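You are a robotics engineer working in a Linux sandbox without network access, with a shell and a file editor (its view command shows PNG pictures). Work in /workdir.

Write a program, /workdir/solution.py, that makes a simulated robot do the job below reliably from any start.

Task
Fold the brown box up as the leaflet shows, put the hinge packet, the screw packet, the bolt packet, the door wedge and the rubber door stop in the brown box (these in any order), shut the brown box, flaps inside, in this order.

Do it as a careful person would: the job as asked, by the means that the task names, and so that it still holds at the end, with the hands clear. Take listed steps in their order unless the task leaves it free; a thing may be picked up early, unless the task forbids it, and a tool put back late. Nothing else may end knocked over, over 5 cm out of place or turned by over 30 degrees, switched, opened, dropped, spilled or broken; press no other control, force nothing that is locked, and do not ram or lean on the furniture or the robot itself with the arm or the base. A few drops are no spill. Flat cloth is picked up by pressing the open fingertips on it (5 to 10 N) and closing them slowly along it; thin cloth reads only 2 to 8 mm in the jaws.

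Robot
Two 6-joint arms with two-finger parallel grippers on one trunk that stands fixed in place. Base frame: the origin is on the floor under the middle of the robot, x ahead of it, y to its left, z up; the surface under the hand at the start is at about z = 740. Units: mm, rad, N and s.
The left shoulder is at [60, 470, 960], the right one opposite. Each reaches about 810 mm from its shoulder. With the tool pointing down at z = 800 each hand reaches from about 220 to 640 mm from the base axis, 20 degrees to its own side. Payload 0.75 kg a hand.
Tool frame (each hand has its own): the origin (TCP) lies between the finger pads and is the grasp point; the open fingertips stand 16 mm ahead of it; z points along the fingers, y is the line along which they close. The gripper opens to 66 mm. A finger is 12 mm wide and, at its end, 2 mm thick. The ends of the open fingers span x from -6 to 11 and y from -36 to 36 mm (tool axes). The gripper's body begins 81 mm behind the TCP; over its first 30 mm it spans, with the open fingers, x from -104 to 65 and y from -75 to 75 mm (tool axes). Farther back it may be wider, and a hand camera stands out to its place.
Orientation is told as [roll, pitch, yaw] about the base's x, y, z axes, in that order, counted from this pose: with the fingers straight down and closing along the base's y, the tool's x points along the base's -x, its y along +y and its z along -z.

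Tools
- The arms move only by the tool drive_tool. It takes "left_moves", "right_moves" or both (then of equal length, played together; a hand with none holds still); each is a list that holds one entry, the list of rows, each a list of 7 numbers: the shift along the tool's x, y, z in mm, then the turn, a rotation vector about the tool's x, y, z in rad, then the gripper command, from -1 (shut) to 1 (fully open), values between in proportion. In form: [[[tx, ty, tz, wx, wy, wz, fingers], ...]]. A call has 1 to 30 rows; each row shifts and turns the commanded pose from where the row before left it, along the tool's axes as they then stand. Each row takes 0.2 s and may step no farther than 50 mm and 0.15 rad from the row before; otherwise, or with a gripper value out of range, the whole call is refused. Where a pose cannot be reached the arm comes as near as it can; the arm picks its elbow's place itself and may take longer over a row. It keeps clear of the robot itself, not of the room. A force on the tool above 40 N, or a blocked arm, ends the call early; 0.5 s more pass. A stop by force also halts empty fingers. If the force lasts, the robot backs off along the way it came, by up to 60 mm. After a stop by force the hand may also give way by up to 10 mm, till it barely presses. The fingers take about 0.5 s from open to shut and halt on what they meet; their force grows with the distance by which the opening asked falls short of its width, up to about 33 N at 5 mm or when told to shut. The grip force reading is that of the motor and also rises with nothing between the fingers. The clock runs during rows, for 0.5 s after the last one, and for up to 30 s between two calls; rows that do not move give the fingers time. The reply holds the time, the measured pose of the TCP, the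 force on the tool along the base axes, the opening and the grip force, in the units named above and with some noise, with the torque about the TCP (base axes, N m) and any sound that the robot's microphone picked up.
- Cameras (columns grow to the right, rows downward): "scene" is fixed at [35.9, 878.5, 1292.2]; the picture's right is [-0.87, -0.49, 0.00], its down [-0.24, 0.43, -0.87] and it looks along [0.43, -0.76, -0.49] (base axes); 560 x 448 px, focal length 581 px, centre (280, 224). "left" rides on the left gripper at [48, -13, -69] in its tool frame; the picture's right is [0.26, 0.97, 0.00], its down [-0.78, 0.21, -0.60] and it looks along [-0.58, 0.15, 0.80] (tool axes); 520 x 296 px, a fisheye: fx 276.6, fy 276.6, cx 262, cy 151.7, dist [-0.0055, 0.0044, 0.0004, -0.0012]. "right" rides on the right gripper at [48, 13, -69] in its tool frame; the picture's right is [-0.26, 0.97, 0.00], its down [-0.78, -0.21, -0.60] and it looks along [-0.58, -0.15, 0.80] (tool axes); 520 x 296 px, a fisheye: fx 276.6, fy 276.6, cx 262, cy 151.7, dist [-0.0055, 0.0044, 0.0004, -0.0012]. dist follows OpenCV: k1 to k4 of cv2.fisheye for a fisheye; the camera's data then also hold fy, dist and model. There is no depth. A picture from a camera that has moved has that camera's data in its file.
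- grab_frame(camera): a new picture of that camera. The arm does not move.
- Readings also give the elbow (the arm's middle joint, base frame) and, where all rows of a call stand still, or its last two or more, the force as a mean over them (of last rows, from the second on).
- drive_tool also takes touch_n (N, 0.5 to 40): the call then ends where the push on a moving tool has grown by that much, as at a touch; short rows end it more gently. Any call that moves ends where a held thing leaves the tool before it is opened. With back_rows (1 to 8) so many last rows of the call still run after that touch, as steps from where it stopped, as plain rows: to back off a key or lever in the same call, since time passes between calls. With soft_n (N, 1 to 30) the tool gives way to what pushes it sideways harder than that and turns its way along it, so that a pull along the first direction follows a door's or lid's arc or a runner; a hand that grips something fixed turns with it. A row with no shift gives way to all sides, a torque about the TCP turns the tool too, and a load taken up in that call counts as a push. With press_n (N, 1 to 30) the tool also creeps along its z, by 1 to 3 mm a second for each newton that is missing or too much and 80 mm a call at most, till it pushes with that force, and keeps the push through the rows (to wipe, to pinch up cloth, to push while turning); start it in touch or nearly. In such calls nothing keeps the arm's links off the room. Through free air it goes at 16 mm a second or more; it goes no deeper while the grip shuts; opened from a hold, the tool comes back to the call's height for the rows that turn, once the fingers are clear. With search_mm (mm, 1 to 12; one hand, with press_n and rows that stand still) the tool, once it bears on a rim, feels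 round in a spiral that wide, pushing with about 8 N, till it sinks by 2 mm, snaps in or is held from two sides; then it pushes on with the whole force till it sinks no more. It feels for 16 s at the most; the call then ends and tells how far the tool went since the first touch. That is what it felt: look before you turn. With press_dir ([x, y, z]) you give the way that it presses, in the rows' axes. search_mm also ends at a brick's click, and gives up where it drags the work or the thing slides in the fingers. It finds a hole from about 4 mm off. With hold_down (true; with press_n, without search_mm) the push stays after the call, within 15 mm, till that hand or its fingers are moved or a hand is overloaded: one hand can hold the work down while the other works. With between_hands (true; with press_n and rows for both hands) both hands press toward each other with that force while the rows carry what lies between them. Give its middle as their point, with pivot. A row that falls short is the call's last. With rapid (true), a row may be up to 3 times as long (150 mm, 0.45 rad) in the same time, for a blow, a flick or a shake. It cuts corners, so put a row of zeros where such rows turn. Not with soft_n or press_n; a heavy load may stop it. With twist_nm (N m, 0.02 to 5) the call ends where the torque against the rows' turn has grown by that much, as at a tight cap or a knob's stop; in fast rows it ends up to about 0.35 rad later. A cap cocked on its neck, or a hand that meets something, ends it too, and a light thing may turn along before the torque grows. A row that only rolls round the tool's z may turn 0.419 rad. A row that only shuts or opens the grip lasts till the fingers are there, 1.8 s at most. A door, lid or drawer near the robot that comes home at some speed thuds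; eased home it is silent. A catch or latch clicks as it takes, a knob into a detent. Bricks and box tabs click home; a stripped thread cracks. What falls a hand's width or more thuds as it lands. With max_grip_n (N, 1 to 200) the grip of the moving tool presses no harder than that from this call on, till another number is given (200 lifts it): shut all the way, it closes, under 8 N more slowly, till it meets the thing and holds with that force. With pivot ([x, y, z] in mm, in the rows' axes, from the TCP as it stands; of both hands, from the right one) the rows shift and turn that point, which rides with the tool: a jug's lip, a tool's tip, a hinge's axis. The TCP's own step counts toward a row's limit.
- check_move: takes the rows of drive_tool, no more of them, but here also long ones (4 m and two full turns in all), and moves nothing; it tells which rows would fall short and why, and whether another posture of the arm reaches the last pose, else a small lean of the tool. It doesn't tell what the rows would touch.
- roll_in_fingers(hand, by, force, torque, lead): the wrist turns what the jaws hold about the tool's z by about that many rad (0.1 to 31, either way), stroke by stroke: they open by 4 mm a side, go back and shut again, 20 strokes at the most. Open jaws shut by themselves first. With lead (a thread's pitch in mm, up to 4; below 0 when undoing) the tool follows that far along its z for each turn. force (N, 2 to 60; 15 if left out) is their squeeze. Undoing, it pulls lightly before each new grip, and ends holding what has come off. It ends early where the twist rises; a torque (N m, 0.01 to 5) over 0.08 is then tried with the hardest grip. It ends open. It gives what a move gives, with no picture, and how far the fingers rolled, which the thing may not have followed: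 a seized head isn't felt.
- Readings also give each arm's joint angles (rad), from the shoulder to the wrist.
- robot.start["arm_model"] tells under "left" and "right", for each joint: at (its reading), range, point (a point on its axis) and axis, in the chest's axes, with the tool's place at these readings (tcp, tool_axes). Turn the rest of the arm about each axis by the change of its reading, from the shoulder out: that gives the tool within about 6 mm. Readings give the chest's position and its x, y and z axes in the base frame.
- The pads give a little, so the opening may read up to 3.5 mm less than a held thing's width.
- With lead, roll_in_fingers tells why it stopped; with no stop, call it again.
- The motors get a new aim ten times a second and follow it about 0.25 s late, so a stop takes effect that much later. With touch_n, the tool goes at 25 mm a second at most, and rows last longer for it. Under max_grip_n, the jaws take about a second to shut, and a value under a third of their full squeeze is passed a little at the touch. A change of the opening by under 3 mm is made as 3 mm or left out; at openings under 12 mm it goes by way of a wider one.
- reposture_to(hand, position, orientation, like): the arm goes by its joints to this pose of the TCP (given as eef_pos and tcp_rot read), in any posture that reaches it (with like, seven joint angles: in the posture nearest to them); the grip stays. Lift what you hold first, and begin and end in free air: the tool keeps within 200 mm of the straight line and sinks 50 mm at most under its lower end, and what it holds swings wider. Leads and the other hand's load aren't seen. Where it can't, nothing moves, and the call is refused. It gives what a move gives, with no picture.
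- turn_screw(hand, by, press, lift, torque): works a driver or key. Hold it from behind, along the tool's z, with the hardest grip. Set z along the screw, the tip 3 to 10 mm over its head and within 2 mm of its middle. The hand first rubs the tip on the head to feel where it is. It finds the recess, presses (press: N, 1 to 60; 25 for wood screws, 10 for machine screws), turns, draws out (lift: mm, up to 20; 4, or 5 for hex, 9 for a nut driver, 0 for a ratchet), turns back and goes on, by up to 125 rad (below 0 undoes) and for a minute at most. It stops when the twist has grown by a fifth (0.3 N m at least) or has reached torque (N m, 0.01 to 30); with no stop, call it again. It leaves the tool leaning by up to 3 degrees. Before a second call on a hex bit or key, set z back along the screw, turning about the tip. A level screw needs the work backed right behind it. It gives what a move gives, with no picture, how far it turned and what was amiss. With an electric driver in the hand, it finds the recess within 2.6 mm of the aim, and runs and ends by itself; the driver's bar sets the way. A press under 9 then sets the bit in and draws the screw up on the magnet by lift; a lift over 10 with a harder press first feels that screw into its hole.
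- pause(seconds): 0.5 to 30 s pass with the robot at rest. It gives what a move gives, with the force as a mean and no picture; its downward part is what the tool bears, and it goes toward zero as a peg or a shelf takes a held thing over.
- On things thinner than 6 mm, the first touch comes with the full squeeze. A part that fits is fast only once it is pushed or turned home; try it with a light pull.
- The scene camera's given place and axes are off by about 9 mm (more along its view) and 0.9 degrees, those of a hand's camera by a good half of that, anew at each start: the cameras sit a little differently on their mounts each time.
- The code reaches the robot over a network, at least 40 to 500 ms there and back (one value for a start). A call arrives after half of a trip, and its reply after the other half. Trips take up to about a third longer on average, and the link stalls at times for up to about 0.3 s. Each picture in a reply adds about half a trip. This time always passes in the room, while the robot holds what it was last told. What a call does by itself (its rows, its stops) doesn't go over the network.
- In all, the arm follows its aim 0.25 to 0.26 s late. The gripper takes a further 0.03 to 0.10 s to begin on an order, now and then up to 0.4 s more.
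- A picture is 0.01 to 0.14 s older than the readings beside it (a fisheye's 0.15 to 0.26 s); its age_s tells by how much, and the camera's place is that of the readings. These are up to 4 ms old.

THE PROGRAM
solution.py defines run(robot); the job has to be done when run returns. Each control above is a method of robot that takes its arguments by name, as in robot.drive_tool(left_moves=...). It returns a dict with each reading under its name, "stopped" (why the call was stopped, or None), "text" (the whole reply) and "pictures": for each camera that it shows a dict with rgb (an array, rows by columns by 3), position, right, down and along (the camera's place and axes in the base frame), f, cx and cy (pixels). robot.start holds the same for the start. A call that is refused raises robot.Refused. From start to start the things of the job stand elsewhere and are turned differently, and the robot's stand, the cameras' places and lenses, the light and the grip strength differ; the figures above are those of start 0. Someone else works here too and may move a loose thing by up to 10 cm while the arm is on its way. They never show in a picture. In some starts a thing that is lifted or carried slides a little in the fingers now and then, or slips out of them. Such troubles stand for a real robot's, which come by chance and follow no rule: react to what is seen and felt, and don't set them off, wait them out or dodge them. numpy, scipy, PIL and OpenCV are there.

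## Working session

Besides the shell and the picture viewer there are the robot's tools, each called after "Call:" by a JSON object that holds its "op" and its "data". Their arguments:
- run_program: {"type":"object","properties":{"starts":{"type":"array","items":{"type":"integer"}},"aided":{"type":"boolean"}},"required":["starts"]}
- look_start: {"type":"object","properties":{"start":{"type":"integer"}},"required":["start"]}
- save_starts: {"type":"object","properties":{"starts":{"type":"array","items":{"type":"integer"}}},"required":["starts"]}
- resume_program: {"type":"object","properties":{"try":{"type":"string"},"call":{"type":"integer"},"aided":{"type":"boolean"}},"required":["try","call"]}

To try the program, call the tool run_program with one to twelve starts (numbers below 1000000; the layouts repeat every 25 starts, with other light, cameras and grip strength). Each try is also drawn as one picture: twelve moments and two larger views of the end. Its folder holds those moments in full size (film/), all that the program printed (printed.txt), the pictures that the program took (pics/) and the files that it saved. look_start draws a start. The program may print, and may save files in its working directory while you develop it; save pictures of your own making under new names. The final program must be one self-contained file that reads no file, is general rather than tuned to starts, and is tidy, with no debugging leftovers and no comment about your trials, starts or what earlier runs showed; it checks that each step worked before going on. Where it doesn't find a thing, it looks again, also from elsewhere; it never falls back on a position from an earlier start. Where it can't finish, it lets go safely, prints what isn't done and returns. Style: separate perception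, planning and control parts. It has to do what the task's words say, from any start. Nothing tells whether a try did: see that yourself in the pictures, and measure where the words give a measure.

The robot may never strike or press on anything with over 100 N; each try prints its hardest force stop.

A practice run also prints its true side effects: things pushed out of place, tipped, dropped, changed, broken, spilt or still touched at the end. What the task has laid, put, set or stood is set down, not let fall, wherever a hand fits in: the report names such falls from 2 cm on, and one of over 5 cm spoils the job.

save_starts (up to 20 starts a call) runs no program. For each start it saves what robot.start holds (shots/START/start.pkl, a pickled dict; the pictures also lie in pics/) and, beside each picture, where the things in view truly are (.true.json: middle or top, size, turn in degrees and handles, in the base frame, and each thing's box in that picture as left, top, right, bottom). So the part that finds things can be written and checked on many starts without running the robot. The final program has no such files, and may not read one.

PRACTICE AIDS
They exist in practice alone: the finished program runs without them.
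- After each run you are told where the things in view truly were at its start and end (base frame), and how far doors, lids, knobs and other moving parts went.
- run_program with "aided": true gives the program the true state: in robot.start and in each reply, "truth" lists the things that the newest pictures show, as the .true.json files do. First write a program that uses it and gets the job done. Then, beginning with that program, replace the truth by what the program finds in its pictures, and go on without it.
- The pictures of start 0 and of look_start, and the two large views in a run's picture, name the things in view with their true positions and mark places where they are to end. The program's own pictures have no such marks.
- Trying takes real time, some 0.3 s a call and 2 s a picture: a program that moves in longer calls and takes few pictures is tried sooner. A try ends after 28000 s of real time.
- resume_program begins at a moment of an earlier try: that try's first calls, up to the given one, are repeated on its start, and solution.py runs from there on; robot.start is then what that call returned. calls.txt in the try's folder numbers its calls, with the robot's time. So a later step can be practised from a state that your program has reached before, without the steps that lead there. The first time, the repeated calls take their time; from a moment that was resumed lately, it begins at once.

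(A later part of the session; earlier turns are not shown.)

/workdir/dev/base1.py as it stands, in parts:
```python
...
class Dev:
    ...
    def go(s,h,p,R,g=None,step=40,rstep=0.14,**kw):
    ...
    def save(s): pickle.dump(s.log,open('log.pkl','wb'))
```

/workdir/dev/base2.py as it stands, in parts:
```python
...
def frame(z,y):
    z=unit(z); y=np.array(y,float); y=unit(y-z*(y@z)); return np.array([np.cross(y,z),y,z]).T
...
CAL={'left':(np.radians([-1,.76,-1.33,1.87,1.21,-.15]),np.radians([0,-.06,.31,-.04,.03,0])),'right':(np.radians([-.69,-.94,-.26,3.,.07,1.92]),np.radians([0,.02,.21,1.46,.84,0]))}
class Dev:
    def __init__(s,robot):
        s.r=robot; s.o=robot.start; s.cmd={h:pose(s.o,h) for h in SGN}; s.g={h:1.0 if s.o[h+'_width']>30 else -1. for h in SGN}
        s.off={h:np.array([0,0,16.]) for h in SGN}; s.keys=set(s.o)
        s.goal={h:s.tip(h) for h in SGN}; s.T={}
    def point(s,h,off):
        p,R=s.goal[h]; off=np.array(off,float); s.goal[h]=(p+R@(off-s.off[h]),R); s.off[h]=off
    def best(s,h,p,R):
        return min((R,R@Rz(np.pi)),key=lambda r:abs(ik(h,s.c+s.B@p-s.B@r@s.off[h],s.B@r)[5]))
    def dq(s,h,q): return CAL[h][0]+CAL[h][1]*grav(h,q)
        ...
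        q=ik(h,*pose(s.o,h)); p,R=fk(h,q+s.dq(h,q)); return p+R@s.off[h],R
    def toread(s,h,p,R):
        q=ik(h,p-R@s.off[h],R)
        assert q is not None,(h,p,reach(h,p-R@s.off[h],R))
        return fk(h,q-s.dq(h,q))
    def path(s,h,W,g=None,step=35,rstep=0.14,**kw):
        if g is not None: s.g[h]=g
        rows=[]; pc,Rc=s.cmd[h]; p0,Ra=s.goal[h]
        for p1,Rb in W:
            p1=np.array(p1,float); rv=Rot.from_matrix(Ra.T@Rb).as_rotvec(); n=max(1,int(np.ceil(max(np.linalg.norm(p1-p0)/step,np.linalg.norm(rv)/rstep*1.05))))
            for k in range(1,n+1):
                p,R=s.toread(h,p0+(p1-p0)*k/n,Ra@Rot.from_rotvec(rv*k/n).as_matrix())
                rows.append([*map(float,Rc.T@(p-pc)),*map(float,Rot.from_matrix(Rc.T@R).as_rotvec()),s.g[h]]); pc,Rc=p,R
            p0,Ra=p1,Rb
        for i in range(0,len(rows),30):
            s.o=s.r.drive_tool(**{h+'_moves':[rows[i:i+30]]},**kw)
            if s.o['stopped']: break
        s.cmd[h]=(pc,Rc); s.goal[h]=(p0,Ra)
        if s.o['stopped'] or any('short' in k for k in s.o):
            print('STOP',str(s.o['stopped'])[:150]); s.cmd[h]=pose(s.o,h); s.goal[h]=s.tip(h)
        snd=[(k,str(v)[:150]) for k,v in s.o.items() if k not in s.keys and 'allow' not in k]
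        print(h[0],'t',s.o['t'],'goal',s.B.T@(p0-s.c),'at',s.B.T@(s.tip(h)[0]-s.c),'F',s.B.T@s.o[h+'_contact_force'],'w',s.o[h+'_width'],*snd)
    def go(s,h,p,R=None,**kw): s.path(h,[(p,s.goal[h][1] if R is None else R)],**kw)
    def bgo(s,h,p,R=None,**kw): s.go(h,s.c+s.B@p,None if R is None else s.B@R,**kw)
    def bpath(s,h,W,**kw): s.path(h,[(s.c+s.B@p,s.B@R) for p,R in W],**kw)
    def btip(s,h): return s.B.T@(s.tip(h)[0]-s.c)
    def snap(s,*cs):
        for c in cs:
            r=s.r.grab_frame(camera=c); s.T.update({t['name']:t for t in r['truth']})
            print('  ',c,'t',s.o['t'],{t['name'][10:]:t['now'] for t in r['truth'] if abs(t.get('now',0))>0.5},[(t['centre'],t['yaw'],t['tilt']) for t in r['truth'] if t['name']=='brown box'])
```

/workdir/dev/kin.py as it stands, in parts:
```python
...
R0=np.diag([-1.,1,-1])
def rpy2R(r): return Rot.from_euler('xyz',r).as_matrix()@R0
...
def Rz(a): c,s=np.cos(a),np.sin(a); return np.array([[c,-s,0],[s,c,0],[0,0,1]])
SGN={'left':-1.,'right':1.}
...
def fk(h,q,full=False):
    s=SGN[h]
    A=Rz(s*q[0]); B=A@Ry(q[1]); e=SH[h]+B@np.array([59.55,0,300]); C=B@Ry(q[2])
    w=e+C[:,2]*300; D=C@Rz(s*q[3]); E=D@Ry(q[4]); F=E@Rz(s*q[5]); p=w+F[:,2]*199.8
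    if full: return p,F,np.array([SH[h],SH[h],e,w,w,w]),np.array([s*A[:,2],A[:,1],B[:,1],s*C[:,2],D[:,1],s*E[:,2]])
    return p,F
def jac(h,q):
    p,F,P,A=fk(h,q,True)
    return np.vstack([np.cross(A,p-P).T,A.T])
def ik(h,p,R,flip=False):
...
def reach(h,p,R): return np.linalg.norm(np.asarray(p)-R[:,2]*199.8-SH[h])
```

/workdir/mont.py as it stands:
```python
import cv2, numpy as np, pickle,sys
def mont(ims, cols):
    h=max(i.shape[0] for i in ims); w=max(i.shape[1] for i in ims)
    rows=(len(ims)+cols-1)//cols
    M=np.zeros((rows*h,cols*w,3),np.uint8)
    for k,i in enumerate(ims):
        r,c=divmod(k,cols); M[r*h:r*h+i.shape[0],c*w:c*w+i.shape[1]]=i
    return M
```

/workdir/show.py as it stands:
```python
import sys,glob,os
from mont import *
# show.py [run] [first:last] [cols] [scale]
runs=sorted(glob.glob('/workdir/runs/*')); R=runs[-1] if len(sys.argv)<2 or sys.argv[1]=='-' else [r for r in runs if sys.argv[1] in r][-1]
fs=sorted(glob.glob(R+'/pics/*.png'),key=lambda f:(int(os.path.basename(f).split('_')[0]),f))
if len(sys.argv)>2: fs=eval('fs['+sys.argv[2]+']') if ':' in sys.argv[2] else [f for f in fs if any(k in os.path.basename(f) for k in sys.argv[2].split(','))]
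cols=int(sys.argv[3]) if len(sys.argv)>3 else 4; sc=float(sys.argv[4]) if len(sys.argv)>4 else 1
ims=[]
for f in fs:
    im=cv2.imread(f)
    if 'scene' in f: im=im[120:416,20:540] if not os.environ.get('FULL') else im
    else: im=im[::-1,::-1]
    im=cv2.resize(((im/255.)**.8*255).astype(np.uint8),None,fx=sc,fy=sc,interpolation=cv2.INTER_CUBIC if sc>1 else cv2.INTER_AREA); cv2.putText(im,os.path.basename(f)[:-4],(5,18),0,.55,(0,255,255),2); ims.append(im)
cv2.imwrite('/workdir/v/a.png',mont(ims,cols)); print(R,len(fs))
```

View /workdir/v/a.png

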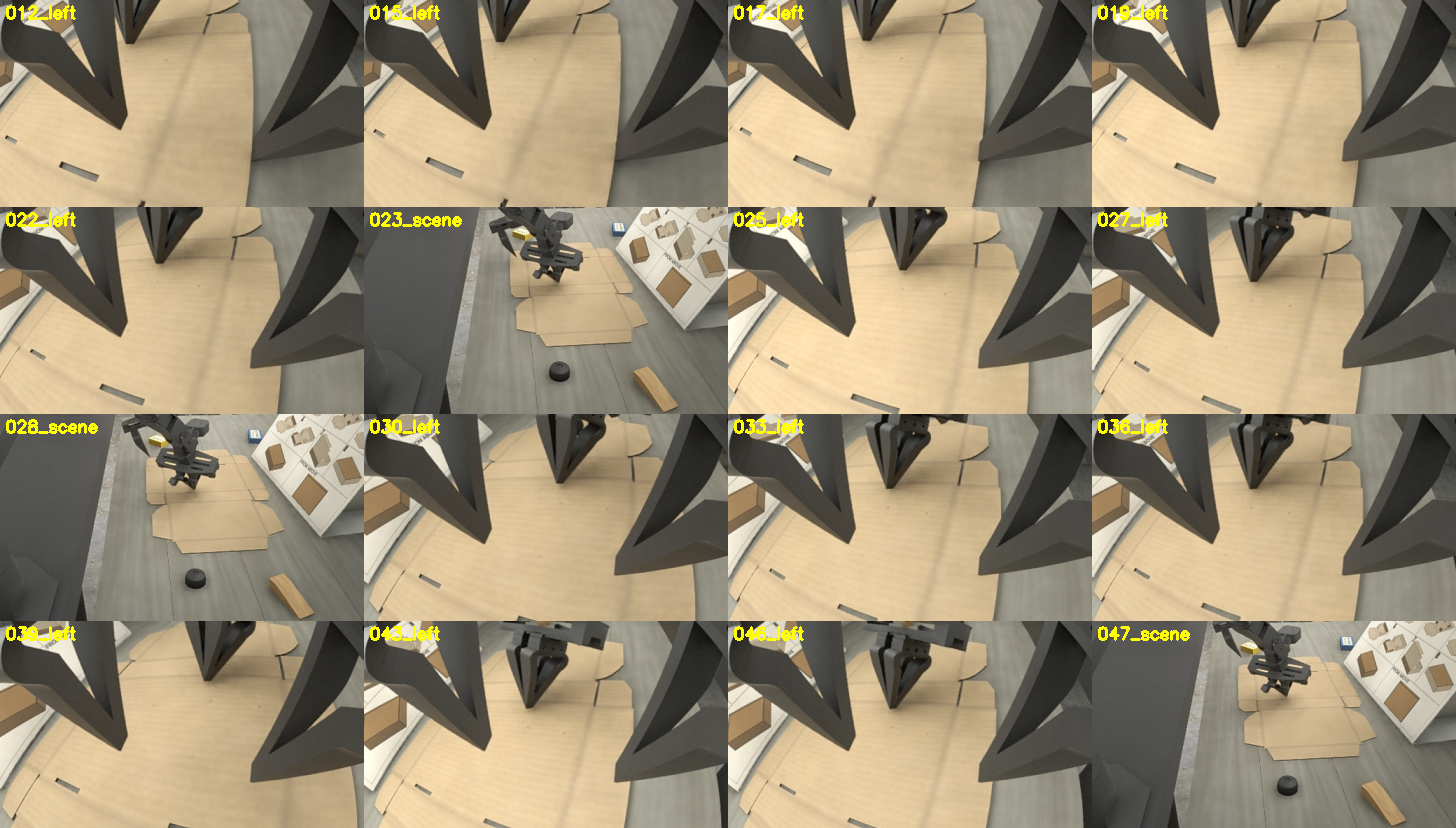

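```bash
cd /workdir; cat > dev/e6.py <<'E'
def run(robot):
    d=Dev(robot); d.go('right',[300,-400,1020],R0); rng=np.random.default_rng(0)
    h='left'; R=Rz(-0.6)@rpy2R([0,-0.2,0]); p=np.array([480,300,758.])
    d.go(h,p+[0,0,100],R,g=-1); d.go(h,p+[0,0,20],R); d.go(h,p-[0,0,12],R,step=4)
    q0=ik(h,*pose(d.o,h)); J=jac(h,q0); qc=ik(h,*d.cmd[h])
    for j in range(6):
        for a in (1,2,1,0,-1,-2,-1,0):
            q=qc.copy(); q[j]+=a*[.012,.005,.007,.025,.015,.04][j]; d.go(h,*fk(h,q)); d.go(h,*fk(h,q))
    d.go(h,p+[0,0,60],R)
    # free air, slow lines and short steps
    q=ik(h,*d.cmd[h])
    for k in range(30):
        d.go(h,d.cmd[h][0]+rng.normal(size=3)*[8,8,4],R,step=3)
    d.save(); print('\n'*2000)
E
cat dev/kin.py dev/base1.py dev/e6.py > solution.py; cat > dev/a6.py <<'E'
from vis0 import *
import glob
np.set_printoptions(precision=1,suppress=True,linewidth=200)
L=pickle.load(open(sorted(glob.glob('/workdir/runs/*'))[-1]+'/log.pkl','rb')); h='left'
pose=lambda o:(np.array(o[h+'_eef_pos'],float), rpy2R(o[h+'_tcp_rot']))
E=[e for e in L if e[0]=='go' and e[1]==h]
q0=ik(h,*pose(E[2][3]))
for i,e in enumerate(E[2:]):
    if i<97 and i%2: continue
    o=e[3]; q=ik(h,*pose(o)); qc=ik(h,*e[2][h]); J=jac(h,q); F=np.array(o[h+'_contact_force']); M=np.array(o[h+'_moment'])
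    if i<115: print(i,'lag',1000*(qc-q),'q',1000*(q-q0),'F',F,'tau',np.round(J.T@np.r_[F/1000,M],2).tolist())
E
```

```text
(no output)
```

Call:
{"op": "run_program", "data": {"starts": [12]}}

```text
start 12: the program ran to its end; ended at 141 s after 131 calls; force stops 0; side effects: none; picture: runs/010_start12/film.png
truly, at the start (base frame, mm): brown box middle [431.0, 67.0, 741.0], turned -178.0 degrees; hinge packet middle [657.0, 339.0, 749.0], turned -101.0 degrees; brown box inside top [431.0, 65.0, 743.0], turned -178.0 degrees; screw packet middle [329.0, 320.0, 750.0], turned 136.0 degrees; bolt packet middle [414.0, 432.0, 749.0], turned 146.0 degrees; door wedge middle [525.0, -393.0, 750.0], turned -71.0 degrees; rubber door stop middle [370.0, -334.0, 750.0], turned -156.0 degrees; brown box right back ear middle [305.0, -43.0, 741.0], turned to 0.0 degrees (shut 90.0, open 0.0); brown box right lid wing middle [319.0, -147.0, 741.0], turned to 0.0 degrees (shut 90.0, open 0.0); brown box back wall middle [436.0, -38.0, 741.0], turned to -0.0 degrees (shut 90.0, open 0.0); brown box wall top middle [426.0, 200.0, 741.0], turned to -0.0 degrees (shut 90.0, open 0.0); brown box front wall middle [427.0, 173.0, 741.0], turned to -0.0 degrees (shut 90.0, open 0.0); brown box inner wall middle [425.0, 227.0, 741.0], turned to -0.0 degrees (shut 90.0, open 0.0); brown box lid middle [439.0, -139.0, 741.0], turned to 0.0 degrees (shut 90.0, open 0.0); brown box right front ear middle [297.0, 169.0, 741.0], turned to -0.0 degrees (shut 90.0, open 0.0); brown box right side middle [301.0, 62.0, 741.0], turned to 0.0 degrees (shut 90.0, open 0.0)
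truly, at the end (base frame, mm): brown box middle [431.0, 67.0, 741.0], turned -178.0 degrees; hinge packet middle [657.0, 339.0, 749.0], turned -101.0 degrees; brown box inside top [431.0, 65.0, 743.0], turned -178.0 degrees; screw packet middle [329.0, 320.0, 750.0], turned 136.0 degrees; bolt packet middle [414.0, 432.0, 749.0], turned 146.0 degrees; door wedge middle [525.0, -393.0, 750.0], turned -71.0 degrees; rubber door stop middle [370.0, -334.0, 750.0], turned -156.0 degrees; brown box inner wall middle [425.0, 227.0, 741.0], turned to -0.0 degrees (shut 90.0, open 0.0); brown box wall top middle [426.0, 200.0, 741.0], turned to -0.0 degrees (shut 90.0, open 0.0); brown box front wall middle [427.0, 173.0, 741.0], turned to -0.0 degrees (shut 90.0, open 0.0); brown box left front ear middle [558.0, 180.0, 741.0], turned to -0.0 degrees (shut 90.0, open 0.0); brown box right front ear middle [297.0, 169.0, 741.0], turned to -0.0 degrees (shut 90.0, open 0.0); brown box left side middle [562.0, 72.0, 741.0], turned to 0.0 degrees (shut 90.0, open 0.0); brown box right side middle [301.0, 62.0, 741.0], turned to 0.0 degrees (shut 90.0, open 0.0); brown box lid flap middle [443.0, -235.0, 741.0], turned to 0.0 degrees (shut 90.0, open 0.0); brown box back wall middle [436.0, -38.0, 741.0], turned to -0.0 degrees (shut 90.0, open 0.0)
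truly, parts that move: brown box right back ear turns from 90 (shut) to 0 (open) degrees: 0 at the start, 0 to 0 on the way, 0 at the end; brown box right lid wing turns from 90 (shut) to 0 (open) degrees: 0 at the start, 0 to 0 on the way, 0 at the end; brown box back wall turns from 90 (shut) to 0 (open) degrees: -0 at the start, -0 to -0 on the way, -0 at the end; brown box wall top turns from 90 (shut) to 0 (open) degrees: -0 at the start, -0 to -0 on the way, -0 at the end; brown box front wall turns from 90 (shut) to 0 (open) degrees: -0 at the start, -0 to -0 on the way, -0 at the end; brown box inner wall turns from 90 (shut) to 0 (open) degrees: -0 at the start, -0 to -0 on the way, -0 at the end; brown box lid turns from 90 (shut) to 0 (open) degrees: 0 at the start, 0 to 0 on the way, 0 at the end; brown box right front ear turns from 90 (shut) to 0 (open) degrees: -0 at the start, -0 to -0 on the way, -0 at the end
```

```bash
cd /workdir/dev; python3 a6.py
```

```text
0 lag [ -0.5  23.4   4.6 -13.3 -28.7   4.6] q [0. 0. 0. 0. 0. 0.] F [-10.    4.   17.7] tau [0.0, -5.35, 0.81, 0.03, 1.93, 0.06]
2 lag [ 11.9  23.4   3.8 -16.3 -26.3  16.6] q [ -0.5   0.    0.9   3.   -2.4 -11.9] F [-7.4  5.1 22. ] tau [-0.89, -7.61, -0.96, -0.19, 1.43, 0.03]
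4 lag [ 20.9  23.    5.   -5.2 -27.4   6. ] q [ 2.6  0.4 -0.3 -8.1 -1.3 -1.3] F [-7.5  7.4 22.6] tau [-1.8, -7.71, -0.74, -0.45, 1.55, -0.01]
6 lag [  9.2  24.1   2.7  -6.8 -24.3   7.7] q [ 2.2 -0.8  2.  -6.5 -4.4 -3.1] F [-7.   5.4 21. ] tau [-1.0, -7.24, -0.87, -0.28, 1.38, -0.05]
8 lag [ -1.3  24.1   2.8 -11.4 -25.2   9.3] q [ 0.8 -0.7  1.8 -1.8 -3.5 -4.6] F [-7.7  4.2 19.9] tau [-0.32, -6.7, -0.52, -0.17, 1.5, -0.1]
10 lag [-11.1  24.5   1.5 -18.5 -23.3  10.7] q [-1.4 -1.1  3.1  5.3 -5.4 -6.1] F [-8.5  2.7 19.4] tau [0.38, -6.53, -0.42, 0.1, 1.48, -0.02]
12 lag [-23.2  24.8   0.8 -17.8 -22.8   8.2] q [-1.4 -1.4  3.8  4.6 -5.9 -3.5] F [-10.7   0.7  19.6] tau [1.55, -6.42, 0.04, 0.37, 1.71, 0.02]
14 lag [-11.3  24.5   1.4 -17.7 -23.1   7.9] q [-1.2 -1.2  3.2  4.5 -5.6 -3.3] F [-10.8   2.9  19. ] tau [0.58, -6.05, 0.46, 0.22, 1.79, 0.08]
16 lag [ -0.7  24.2   2.2 -13.1 -23.9   3.5] q [ 0.2 -0.9  2.4 -0.2 -4.8  1.2] F [-6.9  3.3 19.7] tau [-0.19, -6.84, -0.93, 0.02, 1.29, 0.02]
18 lag [ -0.4  29.6   0.6 -15.1 -20.8   6.6] q [-0.2 -1.2  4.1  1.8 -7.9 -1.9] F [-6.8  3.6 22.8] tau [-0.31, -8.18, -1.6, -0.02, 1.22, 0.0]
20 lag [ -1.3  34.8   0.2 -11.  -19.9   2.1] q [ 0.8 -1.4  4.5 -2.3 -8.8  2.5] F [-9.8  5.  23.7] tau [-0.39, -7.97, -0.48, -0.09, 1.77, 0.0]
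22 lag [ -1.3  30.    0.1 -10.9 -20.2   2.1] q [ 0.8 -1.7  4.5 -2.3 -8.5  2.6] F [-11.8   5.2  22.1] tau [-0.16, -7.23, 0.33, -0.01, 1.84, 0.02]
24 lag [  0.3  23.6   3.3 -16.1 -25.9   6. ] q [-0.8 -0.2  1.3  2.9 -2.8 -1.4] F [-9.9  4.5 22.7] tau [-0.18, -7.5, -0.24, -0.03, 1.85, 0.01]
26 lag [  0.   19.5   1.4 -15.6 -22.7   5.4] q [-0.6 -1.2  3.3  2.3 -6.  -0.7] F [-11.2   4.1  19.9] tau [0.15, -6.33, 0.55, 0.06, 1.84, 0.06]
28 lag [ -0.7  14.1   3.1 -12.7 -25.8   4.1] q [ 0.2 -0.8  1.5 -0.6 -3.   0.6] F [-10.3   4.4  16.3] tau [-0.09, -4.79, 1.15, -0.05, 1.89, 0.02]
30 lag [ -0.7  19.6   1.3 -13.4 -22.3   2.9] q [ 0.1 -1.2  3.3  0.2 -6.4  1.8] F [-9.3  2.6 20.7] tau [0.51, -6.82, -0.27, 0.13, 1.72, 0.02]
32 lag [ -2.7  24.2   2.5  -4.9 -23.9  -3.6] q [ 2.2 -0.8  2.1 -8.3 -4.8  8.2] F [-13.7   5.3  20.2] tau [0.1, -6.01, 1.53, 0.04, 2.28, 0.04]
34 lag [ -0.2  24.2   8.5 -15.5 -22.6   5.1] q [-0.3 -0.9  3.1  2.3 -6.2 -0.5] F [-9.9  4.9 21.3] tau [-0.33, -7.03, -0.05, -0.09, 1.71, -0.01]
36 lag [  0.7  25.5  12.8 -20.7 -18.8  12.5] q [-1.2 -2.1  5.8  7.4 -9.9 -7.9] F [-6.   2.2 22.4] tau [0.07, -8.34, -2.12, 0.13, 0.91, 0.06]
38 lag [  0.7  25.5   5.8 -20.7 -18.8  12.5] q [-1.2 -2.1  5.8  7.4 -9.9 -7.9] F [-9.6  5.  19.1] tau [-0.56, -6.32, 0.13, -0.0, 1.49, 0.11]
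40 lag [ -0.4  25.6  -0.7 -15.8 -19.6   7.2] q [-0.2 -2.2  5.4  2.5 -9.1 -2.6] F [-11.7   4.3  16.6] tau [0.21, -4.84, 1.44, 0.03, 1.96, 0.01]
42 lag [ -2.9  24.7  -5.   -4.5 -23.8  -5.1] q [ 2.4 -1.3  2.6 -8.8 -4.9  9.8] F [-14.1   6.7  17.3] tau [-0.38, -4.51, 2.59, -0.15, 2.54, -0.01]
44 lag [ -3.   23.8  -9.8  -3.  -27.   -6.6] q [  2.5  -0.5   0.5 -10.2  -1.7  11.2] F [-15.6   6.2  18.2] tau [0.12, -4.7, 2.87, -0.09, 2.75, -0.04]
46 lag [ -2.   23.2  -2.   -7.1 -27.9  -2.1] q [ 1.5  0.2 -0.4 -6.2 -0.8  6.7] F [-10.    5.6  19.8] tau [-0.65, -6.08, 0.65, -0.14, 2.04, 0.04]
48 lag [ -0.4  23.3   4.5 -13.2 -27.5   2.7] q [-0.1  0.   0.1 -0.1 -1.2  1.9] F [-10.    4.5  20.7] tau [-0.11, -6.64, 0.21, -0.07, 1.89, -0.03]
50 lag [  4.9  23.2   3.5  -9.5 -26.5   7.9] q [-5.5  0.2  1.2 21.2 -2.2 -3.2] F [-8.1  4.6 19. ] tau [-0.46, -6.31, -0.21, -0.2, 1.5, -0.07]
52 lag [ 10.4  24.1   0.8  -6.  -23.5   6.6] q [-11.   -0.8   3.9  42.8  -5.3  -2. ] F [-8.3  7.4 21.2] tau [-1.62, -6.92, -0.1, -0.42, 1.72, -0.04]
54 lag [  5.2  24.2   1.4 -10.3 -23.2   2.1] q [-5.7 -0.9  3.3 22.1 -5.5  2.6] F [-8.8  4.6 20.9] tau [-0.5, -6.96, -0.31, 0.0, 1.63, 0.11]
56 lag [  2.2  24.2   2.6 -24.5 -25.    7.3] q [-2.7 -0.8  2.1 11.2 -3.7 -2.6] F [-12.6   4.9  19.6] tau [-0.1, -6.0, 1.16, 0.16, 2.03, 0.21]
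58 lag [ -6.2  23.2   5.  -16.7 -25.3   3.1] q [  5.6   0.1  -0.3 -21.5  -3.4   1.5] F [-8.1  2.2 20.2] tau [0.43, -6.89, -0.71, 0.19, 1.47, 0.07]
60 lag [-12.4  25.3   1.7 -19.6 -21.1   5.4] q [ 11.9  -1.9   3.  -43.7  -7.6  -0.8] F [-9.   1.6 20.5] tau [0.79, -6.94, -0.57, 0.29, 1.53, 0.11]
62 lag [ -6.2  24.7   1.9 -18.3 -21.8  14.3] q [  5.6  -1.4   2.7 -20.   -6.9  -9.7] F [-10.3   2.7  21.5] tau [0.63, -7.28, -0.35, 0.16, 1.59, 0.03]
64 lag [ -2.   23.7   2.6 -10.3 -22.3  11.5] q [ 1.5 -0.4  2.  -3.  -6.4 -6.8] F [-11.1   5.1  19.5] tau [-0.1, -6.19, 0.66, -0.21, 1.81, -0.14]
66 lag [ -2.2  22.8   5.9  -7.7 -13.4   0.2] q [ 1.6  0.6 -1.2 -5.6 -0.3  4.5] F [-9.1  4.7 17. ] tau [-0.36, -5.54, 0.34, -0.12, 1.45, -0.04]
68 lag [ -1.6  22.2   7.3 -10.9  -0.9   3.5] q [ 1.   1.2 -2.7 -2.4  2.2  1.2] F [-6.   2.4 15.6] tau [0.08, -5.72, -0.95, -0.02, 0.74, -0.06]
70 lag [ -1.5  21.2   9.3  -9.5 -18.8   2.3] q [ 0.9  2.2 -4.7 -3.7  5.1  2.3] F [-5.1  2.7 18.3] tau [-0.25, -6.73, -1.52, 0.02, 0.86, 0.02]
72 lag [ -0.2  21.3   8.2 -14.3 -31.4   5.8] q [-0.3  2.1 -3.5  1.1  2.7 -1.2] F [-9.2  4.5 20. ] tau [-0.3, -6.5, 0.03, -0.07, 1.75, 0.01]
74 lag [ -0.   22.2   5.6 -14.7 -41.7   6.4] q [-0.5  1.2 -1.   1.5 -2.  -1.8] F [-10.9   4.7  23.5] tau [-0.13, -7.53, 0.12, 0.04, 2.15, 0.07]
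76 lag [  0.2  22.6   3.9 -16.3 -53.5   8.1] q [-0.7  0.8  0.7  3.  -5.2 -3.4] F [-14.4   5.9  27.2] tau [0.03, -8.26, 0.99, -0.0, 2.94, 0.02]
78 lag [ -0.3  25.1  -1.4 -17.1 -30.5   6.5] q [ -0.2  -1.8   6.    3.9 -13.2  -1.9] F [-10.1   5.   23. ] tau [-0.39, -7.43, -0.04, -0.02, 2.0, 0.07]
80 lag [ -1.6  25.5  -1.5 -12.9 -16.1   3.6] q [  1.   -2.2   6.2  -0.3 -12.6   1. ] F [-11.2   4.1  17. ] tau [0.2, -5.12, 1.13, 0.03, 1.84, 0.01]
82 lag [ -1.8  25.   -0.9  -8.6 -15.2   5.4] q [  1.3  -1.6   5.5  -4.6 -13.5  39.2] F [-13.2   5.4  21.8] tau [0.04, -6.78, 1.01, -0.06, 2.15, -0.04]
84 lag [ -1.4  24.9  -0.9  -8.1 -14.5  10.2] q [  0.9  -1.6   5.5  -5.2 -14.2  74.5] F [-11.5   5.5  20.1] tau [-0.23, -6.32, 0.78, -0.15, 1.92, -0.1]
86 lag [ -0.   24.2   0.8 -15.1 -18.1   9.8] q [ -0.5  -0.9   3.8   1.8 -10.6  34.9] F [-8.6  4.4 20.7] tau [-0.44, -6.93, -0.38, -0.01, 1.57, 0.09]
88 lag [  0.   25.1  -1.5 -19.4 -14.6   7.9] q [ -0.5  -1.7   6.1   6.2 -14.1  -3.3] F [-8.5  4.2 20.9] tau [-0.35, -7.06, -0.51, 0.01, 1.52, 0.07]
90 lag [ -1.3  24.7   0.3 -15.9 -17.8  -2.3] q [  0.8  -1.3   4.3   2.7 -10.9 -33.1] F [-11.    4.4  18.5] tau [-0.08, -5.78, 0.78, 0.12, 1.8, 0.14]
92 lag [ -3.9  24.6   0.7  -7.7 -18.7 -14.7] q [  3.3  -1.3   3.9  -5.5 -10.1 -60.6] F [-12.3   4.   18.5] tau [0.3, -5.62, 1.18, 0.2, 1.97, 0.15]
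94 lag [ -2.4  24.5   0.8 -13.1 -18.7   8.9] q [  1.9  -1.2   3.8  -0.2 -10.  -44.2] F [-9.3  4.3 18. ] tau [-0.18, -5.8, 0.31, -0.06, 1.59, -0.01]
96 lag [ -2.   24.3   1.2 -12.4 -18.8  18.4] q [  1.4  -1.    3.4  -0.8  -9.9 -13.7] F [-8.8  3.9 16.7] tau [0.02, -5.32, 0.37, -0.17, 1.54, -0.14]
97 lag [ -2.7 -20.5  -1.7 -13.3   0.1  17.5] q [   2.1 -122.3   -7.6  -22.4  150.7   14.1] F [-0.4  0.1 -4. ] tau [0.05, 1.8, 1.14, -0.07, 0.15, -0.03]
98 lag [  0.4 -21.3   2.6 -14.4  -6.9  18.2] q [   0.5 -123.5  -19.5  -22.5  167.1   16.4] F [-0.5  0.7 -3.5] tau [-0.18, 1.6, 1.11, -0.13, 0.16, -0.04]
99 lag [  5.  -18.3  -2.8 -14.3  -4.2  15.7] q [   4.8 -123.5  -25.6  -26.   172.4   30.5] F [-1.1  0.6 -3.5] tau [-0.01, 1.69, 1.34, -0.1, 0.29, -0.05]
100 lag [-8.3  5.5 -3.1 -8.3 -7.3 -0. ] q [  -7.5 -123.4  -56.   -25.1  183.8   16.2] F [-5.7  0.9  0.3] tau [0.52, 0.56, 1.98, 0.15, 1.02, 0.06]
101 lag [  6.3 -13.7   4.  -15.   -6.8  19. ] q [  -2.5 -124.3  -27.8  -22.8  166.9   18.9] F [ 7.1 -1.9 -2.4] tau [-0.33, 0.12, -2.09, -0.13, -1.26, -0.08]
102 lag [  5.  -18.1   8.4 -13.1  -4.8  15.8] q [  19.5 -150.8   45.1  -27.   117.7   42.4] F [ 5.2 -1.8 -3.3] tau [-0.11, 0.73, -1.22, -0.04, -0.85, -0.06]
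103 lag [  4.2 -20.1  13.1 -14.4  -8.6  15.8] q [  36.1 -155.2   57.4  -29.9  110.    60.6] F [ 4.7 -0.7 -2.6] tau [-0.51, 0.55, -1.05, -0.17, -0.7, -0.04]
104 lag [ -7.1 -17.1   6.7 -11.7  -4.9   5.8] q [  24.8 -157.5   64.7  -25.1  105.9   42.5] F [ 5.  -3.6 -2.3] tau [0.58, 0.19, -1.7, 0.18, -0.96, -0.02]
105 lag [ -4.4   8.5  -9.1 -13.8  -2.9  11.5] q [  24.2 -156.3   26.2  -26.2  131.2   42.6] F [-5.9  1.4  0.4] tau [0.43, 0.61, 2.16, 0.14, 1.09, 0.05]
106 lag [ -4.9   8.2  -6.6 -12.4  -4.9   6.7] q [  16.6 -133.7   -3.6  -25.5  138.6   37.8] F [-6.4  1.3  1.5] tau [0.52, 0.17, 2.01, 0.13, 1.11, 0.06]
107 lag [  3.1  -8.2   7.5 -12.6  -7.6  12.9] q [  23.5 -132.7    6.4  -29.2  131.9   48.9] F [ 4.8 -2.  -1.6] tau [-0.01, 0.02, -1.54, 0.02, -0.88, -0.02]
108 lag [  1.6 -15.5   7.5 -12.4  -6.1  11.7] q [  36.4 -140.7   37.1  -31.7  114.6   62.6] F [ 6.3 -2.8 -3.2] tau [0.04, 0.43, -1.85, -0.01, -1.16, -0.05]
109 lag [ -6.   -9.9  -6.5 -11.7  -2.8   4.1] q [  35.9 -141.3   35.5  -30.7  122.1   61.5] F [-1.3  0.9 -2.2] tau [-0.17, 1.13, 1.11, -0.02, 0.3, 0.04]
110 lag [  0.  -17.8  12.2 -10.7  -6.3   8.7] q [  37.3 -151.1   34.7  -34.   125.1   65.9] F [ 6.6 -1.7 -3.6] tau [-0.48, 0.51, -1.8, -0.11, -1.28, -0.03]
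111 lag [  1.5   7.5  -8.5 -13.3  -4.1  12.7] q [  46.8 -151.6  -15.2  -38.3  168.    79.8] F [-4.9  1.5  0.7] tau [0.34, 0.33, 1.71, 0.04, 0.93, -0.03]
112 lag [-9.   9.  -8.  -7.8 -3.3 -1. ] q [  33.6 -136.   -50.6  -38.   186.2   66.6] F [-5.3  1.6  1.8] tau [0.29, -0.2, 1.47, 0.07, 0.9, 0.02]
113 lag [ -7.8 -15.3   7.2 -11.3  -4.3   5. ] q [   9.  -144.5  -40.7  -28.3  196.2   33.2] F [ 6. -3. -2.] tau [0.15, -0.05, -2.06, 0.12, -1.31, 0.04]
114 lag [ -9.9   8.6 -12.3  -8.9  -3.5   0.9] q [ -24.  -145.   -68.2  -22.8  220.9   -1.7] F [-5.5  1.7 -0.1] tau [0.13, 0.69, 2.08, 0.0, 1.04, 0.04]
```

```bash
cd /workdir; python3 - <<'E'
s=open('dev/base2.py').read()
a=s.index("    def toread"); b=s.index("        for i in range(0,len(rows),30)")
s=s[:a]+'''    def joints(s,h,p,R):
        q=ik(h,p-R@s.off[h],R)
        assert q is not None,(h,p,reach(h,p-R@s.off[h],R))
        return q-s.dq(h,q)
    def path(s,h,W,g=None,step=35,rstep=0.13,**kw):
        if g is not None: s.g[h]=g
        rows=[]; pc,Rc=s.cmd[h]; p0,Ra=s.goal[h]; f0=s.f[h]; qp=s.joints(h,p0,Ra)
        for p1,Rb,f1 in W:
            f1=np.array(f1,float)
            p1=np.array(p1,float); rv=Rot.from_matrix(Ra.T@Rb).as_rotvec(); n=max(1,int(np.ceil(max(np.linalg.norm(p1-p0)/step,np.linalg.norm(rv)/rstep,np.linalg.norm(f1-f0)/4))))
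            for k in range(1,n+1):
                pt,Rt=p0+(p1-p0)*k/n,Ra@Rot.from_rotvec(rv*k/n).as_matrix(); q=s.joints(h,pt,Rt); f=f0+(f1-f0)*k/n
                s.fr[h]=np.clip(s.fr[h]+(q-qp)*1.5,-FR,FR); qp=q
                tau=jac(h,q).T@np.r_[f,np.cross(Rt@s.off[h],f)/1000]*1; tau=(jac(h,q)[:3].T@f+jac(h,q)[3:].T@np.cross(Rt@s.off[h],f))/1000
                p,R=fk(h,q+tau/KP+s.fr[h]*.8+BIAS)
                rows.append([*map(float,Rc.T@(p-pc)),*map(float,Rot.from_matrix(Rc.T@R).as_rotvec()),s.g[h]]); pc,Rc=p,R
            p0,Ra,f0=p1,Rb,f1
        s.f[h]=f0
'''+s[b:]
s=s.replace("class Dev:","KP=np.array([76,165,200,50,42,20.]); FR=np.array([6,12,8,2,2,4])/1000; BIAS=np.array([0,-4,0,0,-3,0])/1000\nclass Dev:")
s=s.replace("s.T={}","s.T={}; s.f={h:np.zeros(3) for h in SGN}; s.fr={h:np.zeros(6) for h in SGN}")
s=s.replace("def go(s,h,p,R=None,**kw): s.path(h,[(p,s.goal[h][1] if R is None else R)],**kw)","def go(s,h,p,R=None,f=(0,0,0),**kw): s.path(h,[(p,s.goal[h][1] if R is None else R,f)],**kw)")
s=s.replace("def bgo(s,h,p,R=None,**kw): s.go(h,s.c+s.B@p,None if R is None else s.B@R,**kw)","def bgo(s,h,p,R=None,f=(0,0,0),**kw): s.go(h,s.c+s.B@p,None if R is None else s.B@R,s.B@f,**kw)")
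s=s.replace("(s.c+s.B@p,s.B@R) for p,R in W","(s.c+s.B@p,s.B@R,s.B@f) for p,R,f in W")
open('dev/base2.py','w').write(s)
E
cat > dev/e4.py <<'E'
def run(robot):
    d=Dev(robot); d.c=np.array([431.3,67.2,740]); d.B=Rz(np.radians(-177.77))
    Rr=frame(d.B.T@[.3,.45,-1],d.B.T@[-1,.6,0])
    d.bgo('right',[30,65,60],Rr,g=-1); d.bgo('right',[30,65,20]); d.bgo('right',[30,65,9],step=4); d.bgo('right',[30,65,9],f=[0,0,-22])
    h='left'
    Rl=d.best(h,[160,-30,20],frame([-.3,0.1,-1],[1,0,0])); d.point(h,[0,33*np.sign(Rl[0,1]),16])
    d.bgo(h,[163,-40,120],Rl,g=1); d.bgo(h,[163,-40,15]); d.bgo(h,[163,-40,0],f=[0,0,-1],step=4); 
    d.bgo(h,[153,-40,0],f=[-2,0,-1],step=3); d.bgo(h,[153,-40,0],f=[-9,0,-1],step=3); d.snap('left')
    for a,f in ((10,8),(20,6),(35,3),(60,0)):
        a=np.radians(a); d.bgo(h,[106.5+46*np.cos(a),-40,46*np.sin(a)],f=[-f*np.cos(a),0,-f*np.sin(a)+2],step=3); d.snap('left')
    d.snap('scene')
    d.bgo(h,[106.5,-40,40],step=5); d.snap('left'); d.bgo(h,[135,-40,50],step=8); d.snap('left','scene')
    d.bgo(h,[85,-40,35],step=5); d.snap('left'); d.bgo(h,[135,-40,50],step=8); d.snap('left')
    robot.pause(seconds=20); d.snap('left')
    d.bgo(h,[100,-40,35],step=5);d.bgo(h,[70,-40,25],step=5); d.snap('left'); d.bgo(h,[100,-40,60],step=8); d.bgo(h,[135,-40,70],step=8); d.snap('left')
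    robot.pause(seconds=20); d.snap('left','scene')
    print('\n'*2000)
E
cat dev/kin.py dev/base2.py dev/e4.py > solution.py
```

```text
(no output)
```

Call:
{"op": "run_program", "data": {"starts": [12], "aided": true}}

```text
start 12: the program ran to its end; ended at 84 s after 39 calls; force stops 0; side effects: kit box is still touched; picture: runs/011_start12/film.png
truly, at the start (base frame, mm): brown box middle [431.0, 67.0, 741.0], turned -178.0 degrees; hinge packet middle [657.0, 339.0, 749.0], turned -101.0 degrees; brown box inside top [431.0, 65.0, 743.0], turned -178.0 degrees; screw packet middle [329.0, 320.0, 750.0], turned 136.0 degrees; bolt packet middle [414.0, 432.0, 749.0], turned 146.0 degrees; door wedge middle [525.0, -393.0, 750.0], turned -71.0 degrees; rubber door stop middle [370.0, -334.0, 750.0], turned -156.0 degrees; brown box right back ear middle [305.0, -43.0, 741.0], turned to 0.0 degrees (shut 90.0, open 0.0); brown box right lid wing middle [319.0, -147.0, 741.0], turned to 0.0 degrees (shut 90.0, open 0.0); brown box back wall middle [436.0, -38.0, 741.0], turned to -0.0 degrees (shut 90.0, open 0.0); brown box wall top middle [426.0, 200.0, 741.0], turned to -0.0 degrees (shut 90.0, open 0.0); brown box front wall middle [427.0, 173.0, 741.0], turned to -0.0 degrees (shut 90.0, open 0.0); brown box inner wall middle [425.0, 227.0, 741.0], turned to -0.0 degrees (shut 90.0, open 0.0); brown box lid middle [439.0, -139.0, 741.0], turned to 0.0 degrees (shut 90.0, open 0.0); brown box right front ear middle [297.0, 169.0, 741.0], turned to -0.0 degrees (shut 90.0, open 0.0); brown box right side middle [301.0, 62.0, 741.0], turned to 0.0 degrees (shut 90.0, open 0.0)
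truly, at the end (base frame, mm): brown box middle [433.0, 67.0, 741.0], turned -178.0 degrees; hinge packet middle [657.0, 339.0, 749.0], turned -101.0 degrees; brown box inside top [433.0, 65.0, 743.0], turned -178.0 degrees; screw packet middle [329.0, 320.0, 750.0], turned 136.0 degrees; bolt packet middle [414.0, 432.0, 749.0], turned 146.0 degrees; door wedge middle [525.0, -393.0, 750.0], turned -71.0 degrees; rubber door stop middle [370.0, -334.0, 750.0], turned -156.0 degrees; brown box back wall middle [436.0, -39.0, 741.0], turned to 0.3 degrees (shut 90.0, open 0.0); brown box right back ear middle [306.0, -42.0, 742.0], turned to 0.2 degrees (shut 90.0, open 0.0); brown box right side middle [302.0, 63.0, 742.0], turned to 1.6 degrees (shut 90.0, open 0.0); brown box right front ear middle [299.0, 171.0, 742.0], turned to -0.0 degrees (shut 90.0, open 0.0); brown box lid middle [439.0, -139.0, 742.0], turned to -0.2 degrees (shut 90.0, open 0.0); brown box front wall middle [430.0, 173.0, 742.0], turned to -0.0 degrees (shut 90.0, open 0.0); brown box right lid wing middle [319.0, -146.0, 742.0], turned to 0.0 degrees (shut 90.0, open 0.0); brown box left back ear middle [567.0, -34.0, 742.0], turned to 0.2 degrees (shut 90.0, open 0.0); brown box wall top middle [429.0, 200.0, 742.0], turned to -0.0 degrees (shut 90.0, open 0.0)
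truly, parts that move: brown box right back ear turns from 90 (shut) to 0 (open) degrees: 0 at the start, 0 to 0.2 on the way, 0.2 at the end; brown box right lid wing turns from 90 (shut) to 0 (open) degrees: 0 at the start, 0 to 0 on the way, 0 at the end; brown box back wall turns from 90 (shut) to 0 (open) degrees: -0 at the start, -0 to 0.3 on the way, 0.3 at the end; brown box wall top turns from 90 (shut) to 0 (open) degrees: -0 at the start, -0 to -0 on the way, -0 at the end; brown box front wall turns from 90 (shut) to 0 (open) degrees: -0 at the start, -0 to -0 on the way, -0 at the end; brown box inner wall turns from 90 (shut) to 0 (open) degrees: -0 at the start, -0 to -0 on the way, -0 at the end; brown box lid turns from 90 (shut) to 0 (open) degrees: 0 at the start, -0.2 to 0 on the way, -0.2 at the end; brown box right front ear turns from 90 (shut) to 0 (open) degrees: -0 at the start, -0 to -0 on the way, -0 at the end
25.] at [ 69.8 -38.4  25.2] F [ 3.8 -5.4  2.2] w 66.0
   left t 58.9 {'right side': 1.7} [([433.0, 67.0, 741.0], -178.0, 0)]
l t 61.0 goal [100. -40.  60.] at [ 99.1 -40.2  58.1] F [-3.5  4.9 -2.5] w 66.0
l t 62.8 goal [135. -40.  70.] at [133.3 -38.5  69.5] F [-3.3  5.9 -3. ] w 66.0
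   left t 62.8 {'right side': 1.7} [([433.0, 67.0, 741.0], -178.0, 0)]
   left t 62.8 {'right side': 1.6} [([433.0, 67.0, 741.0], -178.0, 0)]
   scene t 62.8 {'right side': 1.6} [([433.0, 67.0, 741.0], -178.0, 0)]
```

```bash
cd /workdir; R=$(ls -d runs/* | tail -1); grep -v '^$' $R/printed.txt; python3 show.py - 3: 4 0.7
```

```text
r t 2.6 goal [30. 65. 60.] at [30.1 66.6 64.3] F [-0.7 -0.5  2. ] w 0.0
r t 3.7 goal [30. 65. 20.] at [28.9 65.6 23.3] F [-0.6 -2.4  2.1] w 0.0
r t 5.1 goal [30. 65.  9.] at [30.  67.5  9.4] F [4.5 5.3 3.8] w 0.0
r t 7.0 goal [30. 65.  9.] at [29.7 67.6  9.2] F [ 0.4  1.  30.9] w 0.0
l t 10.3 goal [163. -40. 120.] at [163.1 -40.5 121.2] F [-0.4  1.7  3.1] w 66.0
l t 11.6 goal [163. -40.  15.] at [161.9 -39.8  16.8] F [-1.1  1.   1.8] w 66.0
l t 13.1 goal [163. -40.   0.] at [162.5 -40.    0.6] F [-0.6  1.5  3.3] w 66.0
l t 14.6 goal [153. -40.   0.] at [154.  -40.9  -0.3] F [ 6.4 -5.5  4.6] w 66.0
l t 15.7 goal [153. -40.   0.] at [153.2 -41.5  -0. ] F [12.8 -3.4  1.8] w 66.0
   left t 15.7 {} [([432.0, 67.0, 741.0], -178.0, 0)]
l t 17.3 goal [151.8 -40.    8. ] at [130.5 -46.3  12. ] F [-0.1 -0.8 -3.5] w 66.0
   left t 17.3 {'right side': 1.7} [([433.0, 67.0, 741.0], -178.0, 0)]
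l t 18.9 goal [149.7 -40.   15.7] at [130.8 -44.8  19.8] F [-1.4  2.6 -3. ] w 66.0
   left t 18.9 {'right side': 1.7} [([433.0, 67.0, 741.0], -178.0, 0)]
l t 20.9 goal [144.2 -40.   26.4] at [133.4 -45.6  26.9] F [ 0.1 -0.7 -4.3] w 66.0
   left t 20.9 {'right side': 1.7} [([433.0, 67.0, 741.0], -178.0, 0)]
l t 23.2 goal [129.5 -40.   39.8] at [128.1 -38.1  42.5] F [ 0.8  0.9 -4.6] w 66.0
   left t 23.2 {'right side': 1.7} [([433.0, 67.0, 741.0], -178.0, 0)]
   scene t 23.2 {'right side': 1.7} [([433.0, 67.0, 741.0], -178.0, 0)]
l t 25.7 goal [106.5 -40.   40. ] at [106.6 -41.7  40.4] F [ 3.8 -4.5  2.3] w 66.0
   left t 25.7 {'right side': 1.7} [([433.0, 67.0, 741.0], -178.0, 0)]
l t 27.4 goal [135. -40.  50.] at [133.6 -40.7  49.9] F [-3.2  5.5 -2.7] w 66.0
   left t 27.4 {'right side': 1.7} [([433.0, 67.0, 741.0], -178.0, 0)]
   scene t 27.4 {'right side': 1.7} [([433.0, 67.0, 741.0], -178.0, 0)]
l t 30.9 goal [ 85. -40.  35.] at [ 83.5 -39.7  35.6] F [ 2.9 -5.   2.2] w 66.0
   left t 30.9 {'right side': 1.7} [([433.0, 67.0, 741.0], -178.0, 0)]
l t 33.3 goal [135. -40.  50.] at [132.  -38.7  50.1] F [-3.3  4.6 -3.7] w 66.0
   left t 33.3 {'right side': 1.7} [([433.0, 67.0, 741.0], -178.0, 0)]
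   left t 33.3 {'right side': 1.7} [([433.0, 67.0, 741.0], -178.0, 0)]
l t 56.8 goal [100. -40.  35.] at [ 99.2 -40.9  35.2] F [ 3.9 -3.4  1.3] w 66.0
l t 58.9 goal [ 70. -40.  25.] at [ 69.8 -38.4  25.2] F [ 3.8 -5.4  2.2] w 66.0
   left t 58.9 {'right side': 1.7} [([433.0, 67.0, 741.0], -178.0, 0)]
l t 61.0 goal [100. -40.  60.] at [ 99.1 -40.2  58.1] F [-3.5  4.9 -2.5] w 66.0
l t 62.8 goal [135. -40.  70.] at [133.3 -38.5  69.5] F [-3.3  5.9 -3. ] w 66.0
   left t 62.8 {'right side': 1.7} [([433.0, 67.0, 741.0], -178.0, 0)]
   left t 62.8 {'right side': 1.6} [([433.0, 67.0, 741.0], -178.0, 0)]
   scene t 62.8 {'right side': 1.6} [([433.0, 67.0, 741.0], -178.0, 0)]
/workdir/runs/011_start12 16
```

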